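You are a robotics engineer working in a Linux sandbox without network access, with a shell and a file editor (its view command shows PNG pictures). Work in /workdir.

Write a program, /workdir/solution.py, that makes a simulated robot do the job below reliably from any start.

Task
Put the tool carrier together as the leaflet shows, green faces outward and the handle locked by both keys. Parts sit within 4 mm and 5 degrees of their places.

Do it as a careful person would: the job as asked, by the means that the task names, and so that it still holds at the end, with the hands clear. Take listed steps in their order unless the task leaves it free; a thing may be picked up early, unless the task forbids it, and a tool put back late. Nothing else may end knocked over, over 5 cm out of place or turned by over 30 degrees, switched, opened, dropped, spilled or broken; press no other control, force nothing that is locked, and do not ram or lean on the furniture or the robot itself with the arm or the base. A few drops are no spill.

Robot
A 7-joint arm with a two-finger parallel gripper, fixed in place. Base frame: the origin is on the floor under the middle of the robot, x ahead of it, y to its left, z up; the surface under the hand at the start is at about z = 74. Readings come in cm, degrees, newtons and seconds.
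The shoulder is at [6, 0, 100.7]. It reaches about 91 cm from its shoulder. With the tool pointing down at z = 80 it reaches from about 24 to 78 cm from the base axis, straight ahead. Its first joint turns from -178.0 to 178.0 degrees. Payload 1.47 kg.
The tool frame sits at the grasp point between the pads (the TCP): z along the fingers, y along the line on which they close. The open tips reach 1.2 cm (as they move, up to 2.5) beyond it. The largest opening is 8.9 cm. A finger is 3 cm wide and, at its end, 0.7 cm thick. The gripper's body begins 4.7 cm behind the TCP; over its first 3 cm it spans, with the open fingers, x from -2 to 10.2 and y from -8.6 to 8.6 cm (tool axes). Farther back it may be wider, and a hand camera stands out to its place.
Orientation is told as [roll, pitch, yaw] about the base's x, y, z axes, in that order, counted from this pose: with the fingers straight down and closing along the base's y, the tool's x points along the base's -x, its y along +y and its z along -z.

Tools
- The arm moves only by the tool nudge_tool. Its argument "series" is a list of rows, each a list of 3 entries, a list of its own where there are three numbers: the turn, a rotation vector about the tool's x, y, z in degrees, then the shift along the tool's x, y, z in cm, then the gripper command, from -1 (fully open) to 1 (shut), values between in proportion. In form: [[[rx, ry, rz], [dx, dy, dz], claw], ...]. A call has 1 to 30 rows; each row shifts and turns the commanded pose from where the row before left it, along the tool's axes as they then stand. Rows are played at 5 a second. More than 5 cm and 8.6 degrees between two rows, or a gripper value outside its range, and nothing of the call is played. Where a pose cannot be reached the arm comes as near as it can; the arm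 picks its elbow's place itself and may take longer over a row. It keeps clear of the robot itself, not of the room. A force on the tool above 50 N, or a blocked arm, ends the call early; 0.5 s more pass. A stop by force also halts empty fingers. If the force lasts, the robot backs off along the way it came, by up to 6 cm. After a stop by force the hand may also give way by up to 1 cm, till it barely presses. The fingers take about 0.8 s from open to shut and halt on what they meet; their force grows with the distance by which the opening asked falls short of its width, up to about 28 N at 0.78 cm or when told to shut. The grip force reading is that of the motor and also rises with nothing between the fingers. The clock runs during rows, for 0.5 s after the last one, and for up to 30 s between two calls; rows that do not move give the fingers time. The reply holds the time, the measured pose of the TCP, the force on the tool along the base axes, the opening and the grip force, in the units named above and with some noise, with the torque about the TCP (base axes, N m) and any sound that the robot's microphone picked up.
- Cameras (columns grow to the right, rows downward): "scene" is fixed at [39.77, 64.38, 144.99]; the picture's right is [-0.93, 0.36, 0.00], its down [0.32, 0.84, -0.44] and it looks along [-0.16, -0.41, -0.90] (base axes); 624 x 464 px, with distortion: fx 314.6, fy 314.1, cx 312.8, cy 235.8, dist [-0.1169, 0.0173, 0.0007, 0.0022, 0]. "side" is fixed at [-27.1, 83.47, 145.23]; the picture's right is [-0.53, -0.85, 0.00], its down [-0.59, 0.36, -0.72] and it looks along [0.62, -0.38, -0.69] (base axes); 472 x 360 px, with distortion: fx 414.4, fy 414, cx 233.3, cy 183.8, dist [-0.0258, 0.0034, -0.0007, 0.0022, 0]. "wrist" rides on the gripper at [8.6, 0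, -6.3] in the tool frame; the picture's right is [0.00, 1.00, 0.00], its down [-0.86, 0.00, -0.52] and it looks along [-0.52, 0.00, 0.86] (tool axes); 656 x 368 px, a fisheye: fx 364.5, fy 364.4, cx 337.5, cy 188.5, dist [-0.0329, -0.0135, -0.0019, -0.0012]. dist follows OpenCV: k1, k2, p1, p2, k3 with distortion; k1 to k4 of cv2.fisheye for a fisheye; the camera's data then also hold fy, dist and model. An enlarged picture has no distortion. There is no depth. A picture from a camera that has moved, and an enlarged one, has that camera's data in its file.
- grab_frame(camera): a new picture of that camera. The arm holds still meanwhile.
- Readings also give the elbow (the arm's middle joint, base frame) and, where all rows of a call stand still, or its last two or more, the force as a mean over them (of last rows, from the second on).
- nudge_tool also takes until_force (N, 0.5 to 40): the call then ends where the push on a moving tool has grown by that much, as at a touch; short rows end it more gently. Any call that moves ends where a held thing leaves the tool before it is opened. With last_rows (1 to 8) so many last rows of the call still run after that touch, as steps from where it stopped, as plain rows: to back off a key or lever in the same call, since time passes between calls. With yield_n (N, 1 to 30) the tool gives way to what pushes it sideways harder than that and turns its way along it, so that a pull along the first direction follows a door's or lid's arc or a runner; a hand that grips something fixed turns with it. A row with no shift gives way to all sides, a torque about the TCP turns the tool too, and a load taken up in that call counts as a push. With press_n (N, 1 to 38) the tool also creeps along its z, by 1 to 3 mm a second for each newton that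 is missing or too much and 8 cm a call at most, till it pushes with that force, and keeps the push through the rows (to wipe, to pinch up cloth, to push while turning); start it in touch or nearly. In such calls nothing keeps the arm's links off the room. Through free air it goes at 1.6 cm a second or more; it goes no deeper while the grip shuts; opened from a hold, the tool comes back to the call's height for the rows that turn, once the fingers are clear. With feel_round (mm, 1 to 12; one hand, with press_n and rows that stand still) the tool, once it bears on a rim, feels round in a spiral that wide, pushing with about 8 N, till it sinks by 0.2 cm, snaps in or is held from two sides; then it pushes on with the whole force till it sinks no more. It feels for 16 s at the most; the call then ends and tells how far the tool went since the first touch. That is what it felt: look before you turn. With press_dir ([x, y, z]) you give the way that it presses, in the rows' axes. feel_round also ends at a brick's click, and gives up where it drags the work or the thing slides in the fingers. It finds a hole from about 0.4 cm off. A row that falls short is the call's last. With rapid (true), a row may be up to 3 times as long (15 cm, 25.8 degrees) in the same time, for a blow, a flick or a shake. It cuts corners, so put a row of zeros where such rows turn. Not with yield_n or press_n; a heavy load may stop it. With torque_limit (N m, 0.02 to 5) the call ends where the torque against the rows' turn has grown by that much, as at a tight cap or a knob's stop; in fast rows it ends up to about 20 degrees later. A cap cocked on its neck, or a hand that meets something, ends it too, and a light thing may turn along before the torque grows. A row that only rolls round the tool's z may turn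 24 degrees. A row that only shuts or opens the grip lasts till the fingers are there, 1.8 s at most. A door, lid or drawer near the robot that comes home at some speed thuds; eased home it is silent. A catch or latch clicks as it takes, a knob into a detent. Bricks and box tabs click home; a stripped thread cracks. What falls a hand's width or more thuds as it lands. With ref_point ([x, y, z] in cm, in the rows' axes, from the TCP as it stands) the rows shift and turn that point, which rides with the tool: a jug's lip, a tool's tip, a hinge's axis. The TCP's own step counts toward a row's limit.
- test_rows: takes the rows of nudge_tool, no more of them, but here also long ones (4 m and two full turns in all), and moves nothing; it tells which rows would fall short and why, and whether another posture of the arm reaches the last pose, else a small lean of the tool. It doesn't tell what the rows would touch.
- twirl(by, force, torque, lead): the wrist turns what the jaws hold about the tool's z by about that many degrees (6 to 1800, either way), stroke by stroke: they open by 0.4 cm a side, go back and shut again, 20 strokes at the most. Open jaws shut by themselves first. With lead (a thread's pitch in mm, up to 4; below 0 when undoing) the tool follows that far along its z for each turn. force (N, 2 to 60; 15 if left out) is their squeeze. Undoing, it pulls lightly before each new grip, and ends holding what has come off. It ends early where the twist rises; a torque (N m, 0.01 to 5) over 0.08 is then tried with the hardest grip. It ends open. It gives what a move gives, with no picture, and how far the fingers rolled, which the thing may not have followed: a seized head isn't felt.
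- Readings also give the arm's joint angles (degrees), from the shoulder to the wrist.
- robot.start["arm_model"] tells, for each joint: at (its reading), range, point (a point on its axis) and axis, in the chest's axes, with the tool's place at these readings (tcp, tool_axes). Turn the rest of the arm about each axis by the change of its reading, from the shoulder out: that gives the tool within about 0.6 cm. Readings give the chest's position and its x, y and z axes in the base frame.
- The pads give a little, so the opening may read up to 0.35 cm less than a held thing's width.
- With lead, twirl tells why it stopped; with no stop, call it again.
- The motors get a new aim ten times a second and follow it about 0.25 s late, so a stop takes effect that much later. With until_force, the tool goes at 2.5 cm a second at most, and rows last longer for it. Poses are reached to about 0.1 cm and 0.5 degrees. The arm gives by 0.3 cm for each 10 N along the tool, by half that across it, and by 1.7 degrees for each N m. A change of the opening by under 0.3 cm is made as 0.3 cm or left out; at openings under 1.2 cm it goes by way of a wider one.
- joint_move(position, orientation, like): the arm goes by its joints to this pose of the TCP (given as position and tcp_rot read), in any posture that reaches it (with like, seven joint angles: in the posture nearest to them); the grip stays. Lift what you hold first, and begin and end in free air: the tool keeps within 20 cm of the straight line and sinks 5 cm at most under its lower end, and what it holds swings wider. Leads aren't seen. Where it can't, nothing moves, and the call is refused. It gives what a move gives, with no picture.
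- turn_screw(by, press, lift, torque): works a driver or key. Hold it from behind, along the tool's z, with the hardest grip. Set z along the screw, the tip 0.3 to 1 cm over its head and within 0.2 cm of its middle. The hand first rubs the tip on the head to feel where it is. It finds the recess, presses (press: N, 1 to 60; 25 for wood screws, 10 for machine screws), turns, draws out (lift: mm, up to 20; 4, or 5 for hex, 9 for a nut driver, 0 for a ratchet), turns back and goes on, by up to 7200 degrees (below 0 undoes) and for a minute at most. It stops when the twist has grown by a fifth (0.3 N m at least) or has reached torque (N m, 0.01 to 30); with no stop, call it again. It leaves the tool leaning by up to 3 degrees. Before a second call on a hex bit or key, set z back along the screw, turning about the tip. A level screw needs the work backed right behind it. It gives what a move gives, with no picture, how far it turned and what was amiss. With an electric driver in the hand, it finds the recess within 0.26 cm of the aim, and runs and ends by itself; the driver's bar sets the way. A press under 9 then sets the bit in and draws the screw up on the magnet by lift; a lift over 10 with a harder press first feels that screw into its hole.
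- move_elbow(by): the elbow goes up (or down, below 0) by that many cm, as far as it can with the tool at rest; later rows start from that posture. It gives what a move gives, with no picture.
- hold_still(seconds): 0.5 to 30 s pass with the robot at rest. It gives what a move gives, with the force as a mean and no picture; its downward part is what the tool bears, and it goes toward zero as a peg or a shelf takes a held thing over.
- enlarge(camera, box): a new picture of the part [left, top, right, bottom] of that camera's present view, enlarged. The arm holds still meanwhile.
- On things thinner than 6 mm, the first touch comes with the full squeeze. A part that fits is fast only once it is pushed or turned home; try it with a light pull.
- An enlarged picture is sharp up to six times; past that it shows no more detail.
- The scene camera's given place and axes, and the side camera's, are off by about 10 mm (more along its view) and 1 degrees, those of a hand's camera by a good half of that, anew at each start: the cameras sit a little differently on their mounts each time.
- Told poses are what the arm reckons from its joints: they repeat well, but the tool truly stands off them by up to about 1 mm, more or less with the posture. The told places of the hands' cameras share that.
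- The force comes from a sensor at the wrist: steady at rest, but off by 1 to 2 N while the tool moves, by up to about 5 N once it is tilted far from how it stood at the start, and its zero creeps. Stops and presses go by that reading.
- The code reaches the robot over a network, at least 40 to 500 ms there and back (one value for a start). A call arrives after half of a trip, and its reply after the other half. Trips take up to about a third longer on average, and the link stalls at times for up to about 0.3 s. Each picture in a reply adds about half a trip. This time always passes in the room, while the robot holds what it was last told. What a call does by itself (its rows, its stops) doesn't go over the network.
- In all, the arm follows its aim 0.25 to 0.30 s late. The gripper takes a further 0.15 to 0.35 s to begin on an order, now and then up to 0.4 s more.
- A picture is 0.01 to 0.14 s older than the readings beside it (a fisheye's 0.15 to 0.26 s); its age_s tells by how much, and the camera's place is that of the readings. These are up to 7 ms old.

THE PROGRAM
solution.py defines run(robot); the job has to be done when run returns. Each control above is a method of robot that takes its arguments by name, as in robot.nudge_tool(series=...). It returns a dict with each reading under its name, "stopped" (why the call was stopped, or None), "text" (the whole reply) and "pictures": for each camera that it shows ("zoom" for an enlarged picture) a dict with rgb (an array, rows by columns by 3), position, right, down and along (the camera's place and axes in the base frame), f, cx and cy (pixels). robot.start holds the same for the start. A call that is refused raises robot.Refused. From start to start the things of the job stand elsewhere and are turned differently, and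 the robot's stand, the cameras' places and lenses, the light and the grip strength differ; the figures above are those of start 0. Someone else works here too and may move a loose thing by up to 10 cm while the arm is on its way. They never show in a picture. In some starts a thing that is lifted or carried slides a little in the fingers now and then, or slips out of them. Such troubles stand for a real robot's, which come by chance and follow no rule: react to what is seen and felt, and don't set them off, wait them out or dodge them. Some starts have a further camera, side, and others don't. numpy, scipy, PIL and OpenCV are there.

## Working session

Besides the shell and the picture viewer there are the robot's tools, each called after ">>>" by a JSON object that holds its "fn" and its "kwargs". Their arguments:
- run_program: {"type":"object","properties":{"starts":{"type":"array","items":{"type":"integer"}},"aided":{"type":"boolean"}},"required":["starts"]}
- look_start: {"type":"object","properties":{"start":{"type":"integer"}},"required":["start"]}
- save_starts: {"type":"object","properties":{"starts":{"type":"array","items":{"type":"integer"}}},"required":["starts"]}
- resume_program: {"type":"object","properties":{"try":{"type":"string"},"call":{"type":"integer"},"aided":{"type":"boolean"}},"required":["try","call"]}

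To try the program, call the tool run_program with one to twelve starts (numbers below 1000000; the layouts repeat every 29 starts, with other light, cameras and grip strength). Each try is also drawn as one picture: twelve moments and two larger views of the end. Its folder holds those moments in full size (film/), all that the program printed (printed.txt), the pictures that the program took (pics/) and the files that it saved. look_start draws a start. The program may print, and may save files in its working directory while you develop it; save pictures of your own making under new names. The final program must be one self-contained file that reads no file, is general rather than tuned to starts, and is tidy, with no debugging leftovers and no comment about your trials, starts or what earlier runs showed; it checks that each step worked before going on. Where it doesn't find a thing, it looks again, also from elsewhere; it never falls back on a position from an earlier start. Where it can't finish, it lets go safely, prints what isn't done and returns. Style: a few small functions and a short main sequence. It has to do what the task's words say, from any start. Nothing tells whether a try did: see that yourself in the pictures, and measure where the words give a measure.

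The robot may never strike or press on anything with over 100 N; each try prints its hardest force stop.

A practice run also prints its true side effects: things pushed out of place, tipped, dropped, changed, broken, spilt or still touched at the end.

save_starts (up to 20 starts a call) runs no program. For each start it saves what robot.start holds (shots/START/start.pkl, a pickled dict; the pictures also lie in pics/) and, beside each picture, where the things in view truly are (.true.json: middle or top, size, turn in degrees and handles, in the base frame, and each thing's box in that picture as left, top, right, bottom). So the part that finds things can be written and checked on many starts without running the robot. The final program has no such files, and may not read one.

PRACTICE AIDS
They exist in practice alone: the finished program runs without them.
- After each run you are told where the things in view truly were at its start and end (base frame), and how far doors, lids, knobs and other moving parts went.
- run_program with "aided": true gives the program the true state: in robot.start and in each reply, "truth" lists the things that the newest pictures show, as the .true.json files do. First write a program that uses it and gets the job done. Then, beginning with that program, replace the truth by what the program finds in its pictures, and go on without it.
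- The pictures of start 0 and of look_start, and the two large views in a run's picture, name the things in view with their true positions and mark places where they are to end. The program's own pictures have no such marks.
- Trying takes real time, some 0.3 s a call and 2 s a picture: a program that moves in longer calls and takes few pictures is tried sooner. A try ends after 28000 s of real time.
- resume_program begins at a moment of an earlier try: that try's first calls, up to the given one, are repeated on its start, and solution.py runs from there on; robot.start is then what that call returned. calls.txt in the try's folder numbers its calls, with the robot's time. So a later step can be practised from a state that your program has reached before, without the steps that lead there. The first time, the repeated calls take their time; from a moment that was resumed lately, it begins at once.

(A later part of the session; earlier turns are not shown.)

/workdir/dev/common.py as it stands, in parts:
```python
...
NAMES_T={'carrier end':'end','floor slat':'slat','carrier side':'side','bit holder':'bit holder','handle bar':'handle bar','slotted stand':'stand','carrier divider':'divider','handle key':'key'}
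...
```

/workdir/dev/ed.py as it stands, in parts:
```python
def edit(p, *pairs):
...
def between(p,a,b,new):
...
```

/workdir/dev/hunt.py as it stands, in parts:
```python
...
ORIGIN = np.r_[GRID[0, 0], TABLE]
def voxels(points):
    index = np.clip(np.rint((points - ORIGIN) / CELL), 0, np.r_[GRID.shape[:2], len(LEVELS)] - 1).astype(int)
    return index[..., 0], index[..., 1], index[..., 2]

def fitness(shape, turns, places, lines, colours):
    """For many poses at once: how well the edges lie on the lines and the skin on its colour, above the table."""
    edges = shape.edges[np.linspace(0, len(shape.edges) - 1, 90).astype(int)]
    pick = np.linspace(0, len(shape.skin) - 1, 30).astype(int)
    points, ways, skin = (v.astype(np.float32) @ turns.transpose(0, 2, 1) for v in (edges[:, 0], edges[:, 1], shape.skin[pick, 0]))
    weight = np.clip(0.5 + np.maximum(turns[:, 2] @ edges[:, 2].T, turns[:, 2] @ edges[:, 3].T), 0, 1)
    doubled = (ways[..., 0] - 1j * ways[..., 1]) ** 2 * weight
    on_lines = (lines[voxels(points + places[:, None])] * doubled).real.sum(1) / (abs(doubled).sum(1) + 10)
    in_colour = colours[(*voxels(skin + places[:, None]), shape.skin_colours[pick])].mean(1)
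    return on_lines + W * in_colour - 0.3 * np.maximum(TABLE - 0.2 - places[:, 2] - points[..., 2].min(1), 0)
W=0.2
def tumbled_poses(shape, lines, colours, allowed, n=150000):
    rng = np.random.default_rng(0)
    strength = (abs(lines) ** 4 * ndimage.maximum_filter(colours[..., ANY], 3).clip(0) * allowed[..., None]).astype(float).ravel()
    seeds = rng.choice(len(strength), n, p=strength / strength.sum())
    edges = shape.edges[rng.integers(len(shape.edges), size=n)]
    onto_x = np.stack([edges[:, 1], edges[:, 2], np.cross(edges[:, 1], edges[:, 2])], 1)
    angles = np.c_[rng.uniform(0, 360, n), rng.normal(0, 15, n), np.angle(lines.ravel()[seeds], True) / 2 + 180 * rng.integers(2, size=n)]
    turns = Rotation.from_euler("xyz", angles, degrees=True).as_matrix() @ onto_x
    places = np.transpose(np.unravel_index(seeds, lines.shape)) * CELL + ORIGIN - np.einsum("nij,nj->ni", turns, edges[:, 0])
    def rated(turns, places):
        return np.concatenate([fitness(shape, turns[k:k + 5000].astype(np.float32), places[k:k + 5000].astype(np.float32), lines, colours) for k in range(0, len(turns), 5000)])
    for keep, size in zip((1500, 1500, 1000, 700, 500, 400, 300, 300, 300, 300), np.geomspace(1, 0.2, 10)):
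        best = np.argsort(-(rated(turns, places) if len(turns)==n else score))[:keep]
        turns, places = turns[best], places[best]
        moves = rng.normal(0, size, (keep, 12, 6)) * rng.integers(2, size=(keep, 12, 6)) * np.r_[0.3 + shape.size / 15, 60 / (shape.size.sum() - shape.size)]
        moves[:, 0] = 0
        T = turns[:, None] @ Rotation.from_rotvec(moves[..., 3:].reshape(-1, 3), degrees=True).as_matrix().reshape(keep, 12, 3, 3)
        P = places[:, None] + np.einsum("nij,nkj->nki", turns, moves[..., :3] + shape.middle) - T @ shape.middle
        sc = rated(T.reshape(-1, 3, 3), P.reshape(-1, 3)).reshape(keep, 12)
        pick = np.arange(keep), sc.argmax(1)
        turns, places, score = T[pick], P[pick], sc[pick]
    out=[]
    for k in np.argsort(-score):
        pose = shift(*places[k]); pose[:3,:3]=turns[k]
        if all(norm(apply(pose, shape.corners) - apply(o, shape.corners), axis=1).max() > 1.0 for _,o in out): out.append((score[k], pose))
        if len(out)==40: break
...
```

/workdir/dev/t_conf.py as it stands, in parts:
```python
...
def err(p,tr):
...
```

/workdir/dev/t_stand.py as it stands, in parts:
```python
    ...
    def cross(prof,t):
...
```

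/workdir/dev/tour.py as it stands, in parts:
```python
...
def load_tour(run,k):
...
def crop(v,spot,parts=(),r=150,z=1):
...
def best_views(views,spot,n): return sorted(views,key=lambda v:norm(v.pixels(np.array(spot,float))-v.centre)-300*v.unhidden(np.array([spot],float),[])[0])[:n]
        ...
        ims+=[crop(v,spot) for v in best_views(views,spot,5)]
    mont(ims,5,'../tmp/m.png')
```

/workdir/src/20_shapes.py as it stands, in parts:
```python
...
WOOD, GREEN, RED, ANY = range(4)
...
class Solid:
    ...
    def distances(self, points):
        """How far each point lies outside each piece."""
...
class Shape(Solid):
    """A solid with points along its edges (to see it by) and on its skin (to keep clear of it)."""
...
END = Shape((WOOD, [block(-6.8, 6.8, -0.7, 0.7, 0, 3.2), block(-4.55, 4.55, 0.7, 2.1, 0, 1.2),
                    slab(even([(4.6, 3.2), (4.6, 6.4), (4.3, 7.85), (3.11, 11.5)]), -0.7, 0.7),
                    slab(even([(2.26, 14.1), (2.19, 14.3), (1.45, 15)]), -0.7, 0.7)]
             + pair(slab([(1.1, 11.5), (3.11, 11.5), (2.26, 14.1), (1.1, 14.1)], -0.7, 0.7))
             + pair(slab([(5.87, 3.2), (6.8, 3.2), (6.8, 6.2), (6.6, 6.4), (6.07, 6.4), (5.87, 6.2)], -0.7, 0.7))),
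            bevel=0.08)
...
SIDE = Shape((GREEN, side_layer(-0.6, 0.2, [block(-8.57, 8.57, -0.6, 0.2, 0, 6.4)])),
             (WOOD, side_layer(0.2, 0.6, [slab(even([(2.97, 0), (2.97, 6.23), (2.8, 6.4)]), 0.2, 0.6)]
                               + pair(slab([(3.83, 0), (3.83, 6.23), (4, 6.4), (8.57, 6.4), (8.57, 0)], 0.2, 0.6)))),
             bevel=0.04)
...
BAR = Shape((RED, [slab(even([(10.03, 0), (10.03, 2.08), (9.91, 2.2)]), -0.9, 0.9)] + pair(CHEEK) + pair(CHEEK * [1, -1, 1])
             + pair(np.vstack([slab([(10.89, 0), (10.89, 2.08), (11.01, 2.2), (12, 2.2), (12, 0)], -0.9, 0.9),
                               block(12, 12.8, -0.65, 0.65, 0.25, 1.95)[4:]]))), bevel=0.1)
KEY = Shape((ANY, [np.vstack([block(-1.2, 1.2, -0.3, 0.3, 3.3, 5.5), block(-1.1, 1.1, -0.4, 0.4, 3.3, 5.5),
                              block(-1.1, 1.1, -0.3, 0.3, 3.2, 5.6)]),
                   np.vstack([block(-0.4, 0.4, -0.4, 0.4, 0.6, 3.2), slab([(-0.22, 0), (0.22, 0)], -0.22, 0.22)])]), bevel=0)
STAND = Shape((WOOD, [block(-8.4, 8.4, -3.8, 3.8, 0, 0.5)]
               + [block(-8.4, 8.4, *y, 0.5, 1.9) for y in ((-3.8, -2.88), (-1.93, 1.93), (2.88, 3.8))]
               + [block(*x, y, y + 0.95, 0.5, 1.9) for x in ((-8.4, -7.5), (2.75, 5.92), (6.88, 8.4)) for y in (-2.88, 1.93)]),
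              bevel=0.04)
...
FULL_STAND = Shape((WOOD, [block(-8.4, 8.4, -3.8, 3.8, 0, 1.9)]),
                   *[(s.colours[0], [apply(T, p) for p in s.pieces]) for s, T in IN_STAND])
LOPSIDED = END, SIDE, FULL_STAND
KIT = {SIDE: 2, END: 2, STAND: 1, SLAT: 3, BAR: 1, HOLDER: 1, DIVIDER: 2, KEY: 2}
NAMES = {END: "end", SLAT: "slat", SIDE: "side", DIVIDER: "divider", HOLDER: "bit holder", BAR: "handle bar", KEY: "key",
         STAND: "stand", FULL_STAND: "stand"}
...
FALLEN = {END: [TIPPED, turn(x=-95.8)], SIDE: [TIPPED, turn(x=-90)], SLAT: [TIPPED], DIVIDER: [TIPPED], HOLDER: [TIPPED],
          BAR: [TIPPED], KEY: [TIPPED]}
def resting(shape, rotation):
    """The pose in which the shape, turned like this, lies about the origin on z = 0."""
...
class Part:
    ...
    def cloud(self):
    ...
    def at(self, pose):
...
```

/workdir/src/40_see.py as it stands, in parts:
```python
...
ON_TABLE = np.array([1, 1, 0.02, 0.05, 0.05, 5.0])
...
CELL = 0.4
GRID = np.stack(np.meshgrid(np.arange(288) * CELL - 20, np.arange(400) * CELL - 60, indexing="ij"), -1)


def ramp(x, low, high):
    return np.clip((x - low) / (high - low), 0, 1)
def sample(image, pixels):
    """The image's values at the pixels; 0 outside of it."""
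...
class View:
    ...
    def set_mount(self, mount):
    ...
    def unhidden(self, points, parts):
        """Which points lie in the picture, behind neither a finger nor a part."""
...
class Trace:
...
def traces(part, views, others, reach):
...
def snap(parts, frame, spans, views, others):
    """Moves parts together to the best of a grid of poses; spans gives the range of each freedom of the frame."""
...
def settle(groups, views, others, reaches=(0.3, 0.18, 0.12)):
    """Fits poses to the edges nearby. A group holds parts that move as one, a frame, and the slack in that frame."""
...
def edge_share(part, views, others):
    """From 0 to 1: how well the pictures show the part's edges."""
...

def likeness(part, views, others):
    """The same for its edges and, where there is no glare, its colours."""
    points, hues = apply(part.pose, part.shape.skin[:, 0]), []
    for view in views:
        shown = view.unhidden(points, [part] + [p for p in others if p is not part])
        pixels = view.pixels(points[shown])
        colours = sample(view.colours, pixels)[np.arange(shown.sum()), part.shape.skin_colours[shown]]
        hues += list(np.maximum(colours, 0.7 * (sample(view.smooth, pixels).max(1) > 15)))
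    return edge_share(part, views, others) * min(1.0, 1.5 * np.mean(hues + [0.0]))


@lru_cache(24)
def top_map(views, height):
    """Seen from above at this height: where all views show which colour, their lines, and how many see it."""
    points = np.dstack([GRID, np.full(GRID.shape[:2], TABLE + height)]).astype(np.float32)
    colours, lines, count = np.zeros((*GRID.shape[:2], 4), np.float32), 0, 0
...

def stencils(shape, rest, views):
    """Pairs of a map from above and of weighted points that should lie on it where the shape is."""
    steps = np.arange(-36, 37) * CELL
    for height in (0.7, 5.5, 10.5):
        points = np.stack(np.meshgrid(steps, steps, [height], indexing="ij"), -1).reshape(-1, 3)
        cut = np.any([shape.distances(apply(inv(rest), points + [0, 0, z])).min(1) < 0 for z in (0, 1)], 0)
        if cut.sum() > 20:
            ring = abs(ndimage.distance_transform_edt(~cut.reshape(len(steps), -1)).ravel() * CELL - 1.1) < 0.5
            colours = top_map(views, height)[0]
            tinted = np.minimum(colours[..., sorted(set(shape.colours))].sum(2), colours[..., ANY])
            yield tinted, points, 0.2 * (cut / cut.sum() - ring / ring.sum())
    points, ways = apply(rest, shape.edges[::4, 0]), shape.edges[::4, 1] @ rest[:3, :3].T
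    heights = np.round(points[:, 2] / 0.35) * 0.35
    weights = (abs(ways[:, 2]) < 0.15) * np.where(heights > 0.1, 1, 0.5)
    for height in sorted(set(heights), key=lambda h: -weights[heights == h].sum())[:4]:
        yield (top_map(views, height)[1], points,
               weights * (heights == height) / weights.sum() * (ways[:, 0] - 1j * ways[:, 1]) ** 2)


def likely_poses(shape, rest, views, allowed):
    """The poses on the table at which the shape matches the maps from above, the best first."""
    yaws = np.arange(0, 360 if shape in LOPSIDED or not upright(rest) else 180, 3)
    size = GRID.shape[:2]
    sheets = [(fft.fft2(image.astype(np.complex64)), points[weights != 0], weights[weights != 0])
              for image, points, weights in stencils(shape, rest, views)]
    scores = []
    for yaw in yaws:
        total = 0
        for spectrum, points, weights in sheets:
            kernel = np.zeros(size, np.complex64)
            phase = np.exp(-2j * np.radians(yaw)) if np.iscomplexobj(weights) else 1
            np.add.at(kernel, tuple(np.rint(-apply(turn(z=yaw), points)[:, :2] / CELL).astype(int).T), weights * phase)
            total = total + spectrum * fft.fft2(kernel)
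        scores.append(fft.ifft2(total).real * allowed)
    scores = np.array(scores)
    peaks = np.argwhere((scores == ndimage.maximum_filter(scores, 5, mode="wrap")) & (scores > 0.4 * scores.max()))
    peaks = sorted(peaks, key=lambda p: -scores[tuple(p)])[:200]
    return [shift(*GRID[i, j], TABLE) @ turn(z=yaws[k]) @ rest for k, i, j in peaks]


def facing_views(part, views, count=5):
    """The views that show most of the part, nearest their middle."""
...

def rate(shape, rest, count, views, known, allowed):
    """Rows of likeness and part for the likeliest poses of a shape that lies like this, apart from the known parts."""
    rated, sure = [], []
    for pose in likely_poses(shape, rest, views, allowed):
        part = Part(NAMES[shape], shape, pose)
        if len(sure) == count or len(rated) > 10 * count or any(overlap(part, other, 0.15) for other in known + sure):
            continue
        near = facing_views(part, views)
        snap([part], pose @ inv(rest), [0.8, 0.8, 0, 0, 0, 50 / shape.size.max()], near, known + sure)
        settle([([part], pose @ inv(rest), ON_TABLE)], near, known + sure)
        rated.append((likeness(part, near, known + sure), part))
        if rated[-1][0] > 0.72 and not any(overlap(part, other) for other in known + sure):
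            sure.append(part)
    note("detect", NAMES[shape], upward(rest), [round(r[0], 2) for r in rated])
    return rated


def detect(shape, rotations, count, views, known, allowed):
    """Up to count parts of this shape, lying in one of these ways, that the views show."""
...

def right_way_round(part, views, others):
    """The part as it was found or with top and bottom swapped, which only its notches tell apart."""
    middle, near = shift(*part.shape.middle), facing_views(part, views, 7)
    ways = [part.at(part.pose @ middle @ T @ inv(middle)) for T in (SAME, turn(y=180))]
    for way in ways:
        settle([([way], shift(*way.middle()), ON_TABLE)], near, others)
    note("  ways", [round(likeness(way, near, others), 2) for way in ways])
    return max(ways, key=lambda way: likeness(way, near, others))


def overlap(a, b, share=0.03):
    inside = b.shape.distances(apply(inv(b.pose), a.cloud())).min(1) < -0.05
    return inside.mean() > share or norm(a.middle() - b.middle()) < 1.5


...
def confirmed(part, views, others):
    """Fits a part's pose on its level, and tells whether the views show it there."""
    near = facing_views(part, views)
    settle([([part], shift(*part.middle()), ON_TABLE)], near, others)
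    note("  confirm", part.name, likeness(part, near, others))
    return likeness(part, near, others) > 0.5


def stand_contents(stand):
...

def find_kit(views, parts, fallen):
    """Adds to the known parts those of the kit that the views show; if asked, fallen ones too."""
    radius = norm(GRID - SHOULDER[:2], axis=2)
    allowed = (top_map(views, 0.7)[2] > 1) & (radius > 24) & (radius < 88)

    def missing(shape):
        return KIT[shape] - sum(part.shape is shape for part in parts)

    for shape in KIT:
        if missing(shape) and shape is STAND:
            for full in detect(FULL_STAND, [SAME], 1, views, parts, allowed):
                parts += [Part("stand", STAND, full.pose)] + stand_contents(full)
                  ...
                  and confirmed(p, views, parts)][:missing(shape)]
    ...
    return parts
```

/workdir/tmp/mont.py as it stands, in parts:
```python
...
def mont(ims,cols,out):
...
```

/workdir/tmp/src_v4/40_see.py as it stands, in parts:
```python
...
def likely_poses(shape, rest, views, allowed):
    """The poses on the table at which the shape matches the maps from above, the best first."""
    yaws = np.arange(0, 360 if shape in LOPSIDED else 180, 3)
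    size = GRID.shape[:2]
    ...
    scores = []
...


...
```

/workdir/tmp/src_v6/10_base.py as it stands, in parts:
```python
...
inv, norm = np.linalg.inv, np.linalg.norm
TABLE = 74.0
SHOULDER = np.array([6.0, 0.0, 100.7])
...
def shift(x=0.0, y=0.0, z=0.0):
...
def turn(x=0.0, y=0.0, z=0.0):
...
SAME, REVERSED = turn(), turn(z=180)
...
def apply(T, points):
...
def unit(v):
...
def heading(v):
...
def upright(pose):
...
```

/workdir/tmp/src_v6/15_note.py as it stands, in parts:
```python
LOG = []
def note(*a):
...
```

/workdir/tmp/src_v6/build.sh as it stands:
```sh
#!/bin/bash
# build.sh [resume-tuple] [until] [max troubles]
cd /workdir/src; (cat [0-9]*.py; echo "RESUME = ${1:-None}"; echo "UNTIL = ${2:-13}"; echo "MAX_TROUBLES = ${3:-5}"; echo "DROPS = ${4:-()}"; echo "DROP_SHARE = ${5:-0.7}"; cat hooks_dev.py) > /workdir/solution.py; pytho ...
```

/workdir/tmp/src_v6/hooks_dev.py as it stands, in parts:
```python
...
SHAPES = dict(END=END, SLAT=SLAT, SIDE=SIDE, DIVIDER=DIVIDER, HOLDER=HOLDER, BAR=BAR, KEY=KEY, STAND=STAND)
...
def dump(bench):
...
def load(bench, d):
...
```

```bash
cd /workdir; PYTHONPATH=dev python3 - <<'E'
from ed import *
edit('20_shapes.py',('KEY = Shape((ANY, [','KEY = Shape((RED, ['))
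between('40_see.py','def likeness(part, views, others):','@lru_cache(24)','''def likeness(part, views, others):
    """The same for its edges and, where there is no glare, its colours."""
    points, normals = apply(part.pose, part.shape.skin[:, 0]), part.shape.skin[:, 1] @ part.pose[:3, :3].T
    right, total = 0, 0.5
    for view in views:
        shown = view.unhidden(points, [part] + [p for p in others if p is not part])
        pixels = view.pixels(points[shown])
        colours = sample(view.colours, pixels)[np.arange(shown.sum()), part.shape.skin_colours[shown]]
        squarely = (normals[shown] * unit(view.pose[:3, 3] - points[shown])).sum(1) ** 2
        right += squarely @ np.maximum(colours, 0.7 * (sample(view.smooth, pixels).max(1) > 14.5))
        total += squarely.sum()
    return edge_share(part, views, others) * min(1.0, 1.8 * right / total)


''')
between('40_see.py','def right_way_round(','def overlap(','''def voxels(points):
    index = np.clip(np.rint((points - ORIGIN) / CELL), 0, np.r_[GRID.shape[:2], len(LEVELS)] - 1).astype(int)
    return index[..., 0], index[..., 1], index[..., 2]


def unexplained(views, known):
    """Maps from above, level upon level, of the colours and lines that the known parts do not account for."""
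    for view in views:
        for trace in (t for part in known for t in traces(part, [view], known, 0.1)):
            for pixel in np.rint(trace.pixels).astype(int):
                cv2.circle(view.clear, pixel, 4, 0, -1)
    colours, lines, _ = (np.stack(maps, 2) for maps in zip(*[top_map.__wrapped__(views, height) for height in LEVELS]))
    for view in views:
        view.set_mount(inv(view.told) @ view.pose)
    for part in known:
        corners = voxels(apply(part.pose, part.shape.corners))
        box = np.array(list(product(*[range(min(index), max(index) + 1) for index in corners])))
        inside = tuple(box[part.shape.distances(apply(inv(part.pose), box * CELL + ORIGIN)).min(1) < -0.1].T)
        colours[inside], lines[inside] = -3, 0
    return colours, lines


def fitness(shape, poses, colours, lines):
    """For many poses at once: how well the edges lie on the lines and the skin on its colour, above the table."""
    turns, places = poses[:, :3, :3].astype(np.float32), poses[:, None, :3, 3]
    edges, few = shape.edges[::len(shape.edges) // 90], slice(None, None, len(shape.skin) // 30 + 1)
    points, ways, skin = (v @ turns.transpose(0, 2, 1) for v in (edges[:, 0], edges[:, 1], shape.skin[few, 0]))
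    in_view = np.clip(0.5 + np.maximum(turns[:, 2] @ edges[:, 2].T, turns[:, 2] @ edges[:, 3].T), 0, 1)
    doubled = (ways[..., 0] - 1j * ways[..., 1]) ** 2 * in_view
    on_lines = (lines[voxels(points + places)] * doubled).real.sum(1) / (abs(doubled).sum(1) + 10)
    in_colour = colours[(*voxels(skin + places), shape.skin_colours[few])].mean(1)
    return on_lines + 0.2 * in_colour - 0.3 * np.maximum(TABLE - 0.2 - (points + places)[..., 2].min(1), 0)


def stacked(turns, places):
    poses = np.tile(np.eye(4), (len(turns), 1, 1))
    poses[:, :3, :3], poses[:, :3, 3] = turns, places
    return poses


def tumbled_poses(shape, colours, lines, allowed, rng, count=150000):
    """Likely poses at any tilt: an edge is laid on a line at random, and the better poses are varied step by step."""
    near_colour = ndimage.maximum_filter(colours[..., shape.colours[-1]], 3).clip(0) * allowed[..., None]
    odds = (abs(lines) ** 3 * near_colour).ravel().astype(float) + 1e-12
    seeds, edges = rng.choice(len(odds), count, p=odds / odds.sum()), rng.choice(shape.edges, count)
    yaws = np.angle(lines.ravel()[seeds], True) / 2 + 180 * rng.integers(2, size=count)
    turns = Rotation.from_euler("xyz", np.c_[rng.uniform(0, 360, count), rng.normal(0, 18, count), yaws], True).as_matrix()
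    turns = turns @ np.stack([edges[:, 1], edges[:, 2], np.cross(edges[:, 1], edges[:, 2])], 1)
    places = np.transpose(np.unravel_index(seeds, lines.shape)) * CELL + ORIGIN - np.einsum("nij,nj->ni", turns, edges[:, 0])
    poses = stacked(turns, places)
    scores = np.concatenate([fitness(shape, batch, colours, lines) for batch in np.array_split(poses, 30)])
    steps = np.r_[0.3 + shape.size / 15, 70 / (shape.size.sum() - shape.size)]
    for keep, size in zip(np.geomspace(2000, 300, 14).astype(int), np.geomspace(1, 0.2, 14)):
        best = np.argsort(-scores)[:keep]
        poses, scores = poses[best], scores[best]
        for moves in rng.normal(0, size, (12, keep, 6)) * rng.integers(2, size=(12, keep, 6)) * steps:
            moved = stacked(Rotation.from_rotvec(moves[:, 3:], True).as_matrix(), moves[:, :3] + shape.middle)
            varied = poses @ moved @ shift(*-shape.middle)
            rated = fitness(shape, varied, colours, lines)
            poses[rated > scores], scores = varied[rated > scores], np.maximum(rated, scores)
    poses, chosen = poses[np.argsort(-scores)], []
    middles = poses[:, :3] @ np.r_[shape.middle, 1]
    for k, middle in enumerate(middles):
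        if (norm(middles[chosen] - middle, axis=1) < 1.5).sum() < 6:
            chosen.append(k)
    return poses[chosen[:50]]


def polished(part, views, known):
    """A row of likeness and part, after fitting its pose with all freedom; if it then lies about flat, it is laid flat."""
    near = facing_views(part, views)
    settle([([part], shift(*part.middle()), np.array([1, 1, 1, 8, 8, 8.0]))], near, known, (0.5, 0.3, 0.18, 0.12))
    for rest in FALLEN[part.shape] + [turn(x=180), turn(x=-90), SAME]:
        flat = part.at(turn(z=heading(part.pose[:, 0])) @ resting(part.shape, rest))
        flat.pose[:2, 3] += (part.middle() - flat.middle())[:2]
        flat.pose[2, 3] += TABLE
        if norm(flat.cloud() - part.cloud(), axis=1).max() < 0.45:
            settle([([flat], shift(*flat.middle()), ON_TABLE)], near, known)
            part = flat
            break
    possible = part.cloud()[:, 2].min() > TABLE - 0.3 and not any(overlap(part, other) for other in known)
    return likeness(part, near, known) * possible, part


def hunt(shape, guesses, views, known):
    """The row of likeness and part that comes of the best guess, or of turning it round in its place."""
    rated = sorted((polished(Part(NAMES[shape], shape, pose), views, known) for pose in guesses), key=lambda row: -row[0])
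    middle = shift(*shape.middle)
    turned = [turn(*v) for v in np.r_[180 * np.eye(3), 12 * np.eye(3), -12 * np.eye(3), [[90, 0, 0], [-90, 0, 0]] * np.array(shape is BAR)]]
    rated += [polished(part.at(part.pose @ middle @ T @ inv(middle)), views, known) for _, part in rated[:3] for T in turned]
    return max(rated, key=lambda row: row[0])


''')
edit('40_see.py',('''GRID = np.stack(np.meshgrid(np.arange(288) * CELL - 20, np.arange(400) * CELL - 60, indexing="ij"), -1)
''','''GRID = np.stack(np.meshgrid(np.arange(288) * CELL - 20, np.arange(400) * CELL - 60, indexing="ij"), -1)
LEVELS = np.arange(0, 11, CELL)
ORIGIN = np.r_[GRID[0, 0], TABLE]
'''),
('''    inside = b.shape.distances(apply(inv(b.pose), a.cloud())).min(1) < -0.05
''','''    inside = b.shape.distances(apply(inv(b.pose), a.cloud())).min(1) < -0.12
'''))
between('40_see.py','def find_kit(',None,'''def missing(parts):
    return [shape for shape, count in KIT.items() for _ in range(count - sum(part.shape is shape for part in parts))]


def find_standing(views, parts):
    """Adds to the known parts those of the kit that stand on the table or in the stand."""
    radius = norm(GRID - SHOULDER[:2], axis=2)
    allowed = (top_map(views, 0.7)[2] > 1) & (radius > 24) & (radius < 88)
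    for shape in dict.fromkeys(missing(parts)):
        if shape is STAND:
            for model in (FULL_STAND, STAND):
                parts += [Part("stand", STAND, p.pose) for p in detect(model, missing(parts).count(STAND), views, parts, allowed)]
            seats = [p for stand in parts if stand.shape is STAND for p in stand_contents(stand)]
            for part in seats:
                if part.shape in missing(parts) and confirmed(part, views, parts + seats):
                    parts.append(part)
        elif shape is not KEY:
            parts += detect(shape, missing(parts).count(shape), views, parts, allowed)


def find_fallen(views, parts, former, allowed):
    """Adds the parts that are still missing, however they lie, the plainest first. Former poses serve as guesses."""
    rng = np.random.default_rng(len(views[0].rgb[0]) + int(views[0].rgb.sum()))
    while shapes := [shape for shape in dict.fromkeys(missing(parts)) if shape is not STAND]:
        maps = unexplained(views, parts)
        rated = [hunt(shape, [*tumbled_poses(shape, *maps, allowed, rng), *(p.pose for p in former if p.shape is shape)], views, parts)
                 for shape in shapes]
        note("hunt", [(part.name, round(score, 2)) for score, part in rated])
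        top, count = max(score for score, _ in rated), len(parts)
        for score, part in sorted(rated, key=lambda row: -row[0]):
            if score >= max(0.5, min(top, 0.66)) and not any(overlap(part, other) for other in parts[count:]):
                parts.append(part)
        if len(parts) == count:
            return
''')
between('40_see.py','def rate(','def voxels(','''def detect(shape, count, views, known, allowed):
    """Up to count parts of this shape that the views show standing on the table, apart from the known parts."""
    rated, sure = [], []
    for pose in likely_poses(shape, views, allowed) if count else []:
        part = Part(NAMES[shape], shape, pose)
        if len(sure) == count or len(rated) > 10 * count or any(overlap(part, other, 0.15) for other in known + sure):
            continue
        near = facing_views(part, views)
        snap([part], pose, [0.8, 0.8, 0, 0, 0, 50 / shape.size.max()], near, known + sure)
        settle([([part], pose, ON_TABLE)], near, known + sure)
        rated.append((likeness(part, near, known + sure), part))
        if rated[-1][0] > 0.72 and not any(overlap(part, other) for other in known + sure):
            sure.append(part)
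    note("detect", NAMES[shape], [round(r[0], 2) for r in rated])
    found = []
    for score, part in sorted(rated, key=lambda row: -row[0]):
        if score > 0.62 and len(found) < count and not any(overlap(part, other) for other in known + found):
            found.append(part)
    return found


''')
edit('40_see.py',
('def stencils(shape, rest, views):','def stencils(shape, views):'),
('shape.distances(apply(inv(rest), points + [0, 0, z]))','shape.distances(points + [0, 0, z])'),
('points, ways = apply(rest, shape.edges[::4, 0]), shape.edges[::4, 1] @ rest[:3, :3].T','points, ways = shape.edges[::4, 0], shape.edges[::4, 1]'),
('def likely_poses(shape, rest, views, allowed):','def likely_poses(shape, views, allowed):'),
('360 if shape in LOPSIDED or not upright(rest) else 180','360 if shape in LOPSIDED else 180'),
('in stencils(shape, rest, views)]','in stencils(shape, views)]'),
('turn(z=yaws[k]) @ rest for k','turn(z=yaws[k]) for k'),
('''    note("  confirm", part.name, likeness(part, near, others))
    return likeness(part, near, others) > 0.5''','''    note("  confirm", part.name, likeness(part, near, others))
    return likeness(part, near, others) > 0.6'''))
edit('20_shapes.py',('LOPSIDED = END, SIDE, FULL_STAND','LOPSIDED = END, SIDE, STAND, FULL_STAND'))
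E
src/build.sh; cd dev; cat > t_hunt.py <<'E'
from tour import *
from t_conf import err
ims=[]
for a in sys.argv[1:]:
    s,k=map(int,a.split(',')); run='043_start%d'%s; t0=time.time()
    d,views,former,tr=load_tour(run,k); S.LOG.clear()
    bare=pickle.load(open(f'../runs/{run}/state0.pkl','rb'))['bare']
    parts=[p for p in former if confirmed(p,views,former)]; n=len(parts)
    find_standing(views,parts); m=len(parts)
    find_fallen(views,parts,former,ndimage.binary_dilation(bare>0,iterations=5)); top_map.cache_clear()
    f=lambda p:'%s %.2f(%.1f,%d)'%(p.name[-5:],likeness(p,facing_views(p,views),parts),*err(p,tr))
    print('==',a,'%.0fs'%(time.time()-t0),'BAD',[f(p) for p in parts[:m] if p.name!='stand' and (err(p,tr)[0]>0.3 or abs(err(p,tr)[1])>3)],'HUNT',' '.join(f(p) for p in parts[m:]),'MISS',[NAMES[x] for x in missing(parts)], S.LOG[-1] if missing(parts) else '',flush=True)
    pickle.dump([(p.name,[k for k,v in S.SHAPES.items() if v is p.shape][0],p.pose) for p in parts],open(f'../runs/{run}/found{k}.pkl','wb'))
E
export OMP_NUM_THREADS=1 OPENBLAS_NUM_THREADS=1; (python3 t_hunt.py 3,2 3,4 7,2 7,4 12,3 12,4 > ../tmp/h1.txt 2>&1 & python3 t_hunt.py 16,2 16,4 22,2 22,4 26,3 26,4 > ../tmp/h2.txt 2>&1; wait); cat ../tmp/h1.txt ../tmp/h2.txt
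```

```text
== 3,2 12s BAD [] HUNT key 0.81(0.2,0) MISS [] 
== 3,4 34s BAD [] HUNT vider 0.63(0.1,0) MISS ['divider', 'key', 'key'] hunt [('divider', (0.37)), ('key', (0.43))]
== 7,2 101s BAD [] HUNT end 0.81(0.1,0) side 0.91(0.1,1) e bar 0.82(0.2,179) key 0.51(47.2,94) MISS ['side'] hunt [('side', (0.39))]
== 7,4 91s BAD [] HUNT side 0.88(0.1,0) end 0.80(0.1,0) key 0.48(47.4,64) key 0.53(55.2,55) MISS ['side', 'handle bar'] hunt [('side', (0.43)), ('handle bar', (0.11))]
== 12,3 40s BAD ['older 0.79(0.1,-179)'] HUNT key 0.85(0.1,0) end 0.81(0.0,0) vider 0.78(0.0,-1) MISS [] 
== 12,4 68s BAD ['older 0.78(0.1,-179)'] HUNT side 0.89(0.1,0) key 0.85(0.1,0) vider 0.82(0.0,0) end 0.79(0.0,0) vider 0.72(0.3,11) key 0.71(0.1,0) side 0.88(0.1,1) MISS [] 
== 16,2 57s BAD ['slat 0.85(0.1,-179)'] HUNT e bar 0.94(0.1,-1) side 0.86(0.1,0) side 0.86(0.1,0) key 0.58(56.8,75) MISS [] 
== 16,4 99s BAD ['slat 0.86(0.1,-179)', 'older 0.83(0.1,-179)'] HUNT e bar 0.89(0.1,2) side 0.88(0.1,0) vider 0.78(0.1,0) key 0.58(49.1,78) key 0.56(57.0,81) side 0.88(0.0,0) vider 0.52(28.3,26) MISS [] 
== 22,2 23s BAD [] HUNT key 0.57(49.3,-35) key 0.60(38.7,-1) MISS [] 
== 22,4 61s BAD ['older 0.75(0.1,-179)'] HUNT side 0.91(0.1,1) vider 0.77(0.1,0) key 0.60(38.4,8) key 0.52(30.6,2) MISS [] 
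== 26,3 82s BAD [] HUNT side 0.84(0.1,-1) end 0.81(0.2,0) vider 0.58(40.9,132) vider 0.55(0.2,2) key 0.55(0.5,0) key 0.53(40.3,77) MISS [] 
== 26,4 108s BAD [] HUNT side 0.88(0.1,-1) side 0.80(0.1,-1) end 0.81(0.1,0) vider 0.52(41.1,127) key 0.58(48.0,74) vider 0.67(40.6,162) key 0.52(56.1,78) MISS [] 
```

```bash
cd /workdir/dev; cat > v_hunt.py <<'E'
from tour import *
from t_conf import err
ims=[]
for a in sys.argv[1:]:
    s,k=map(int,a.split(',')); run='043_start%d'%s
    d,views,former,tr=load_tour(run,k)
    parts=[Part(n,SHAPES[x],T) for n,x,T in pickle.load(open(f'../runs/{run}/found{k}.pkl','rb'))]
    spots=[p.middle() for p in parts if p.name!='stand' and err(p,tr)[0]>0.4]
    spots+=[t['centre'] for t in tr if t['name'] in NAMES_T and t['centre'][2]>70 and min(norm(p.middle()-t['centre']) for p in parts)>0.4]
    for spot in spots:
        for v in best_views(views,spot,2):
            im=crop(v,spot,parts,r=110,z=2); cv2.putText(im,a,(3,15),0,0.5,(0,0,255),1); ims.append(im)
mont(ims[:48],8,'../tmp/m.png')
E
python3 v_hunt.py 3,4 7,2 16,2 22,4 26,4 16,4
```

```text
(no output)
```

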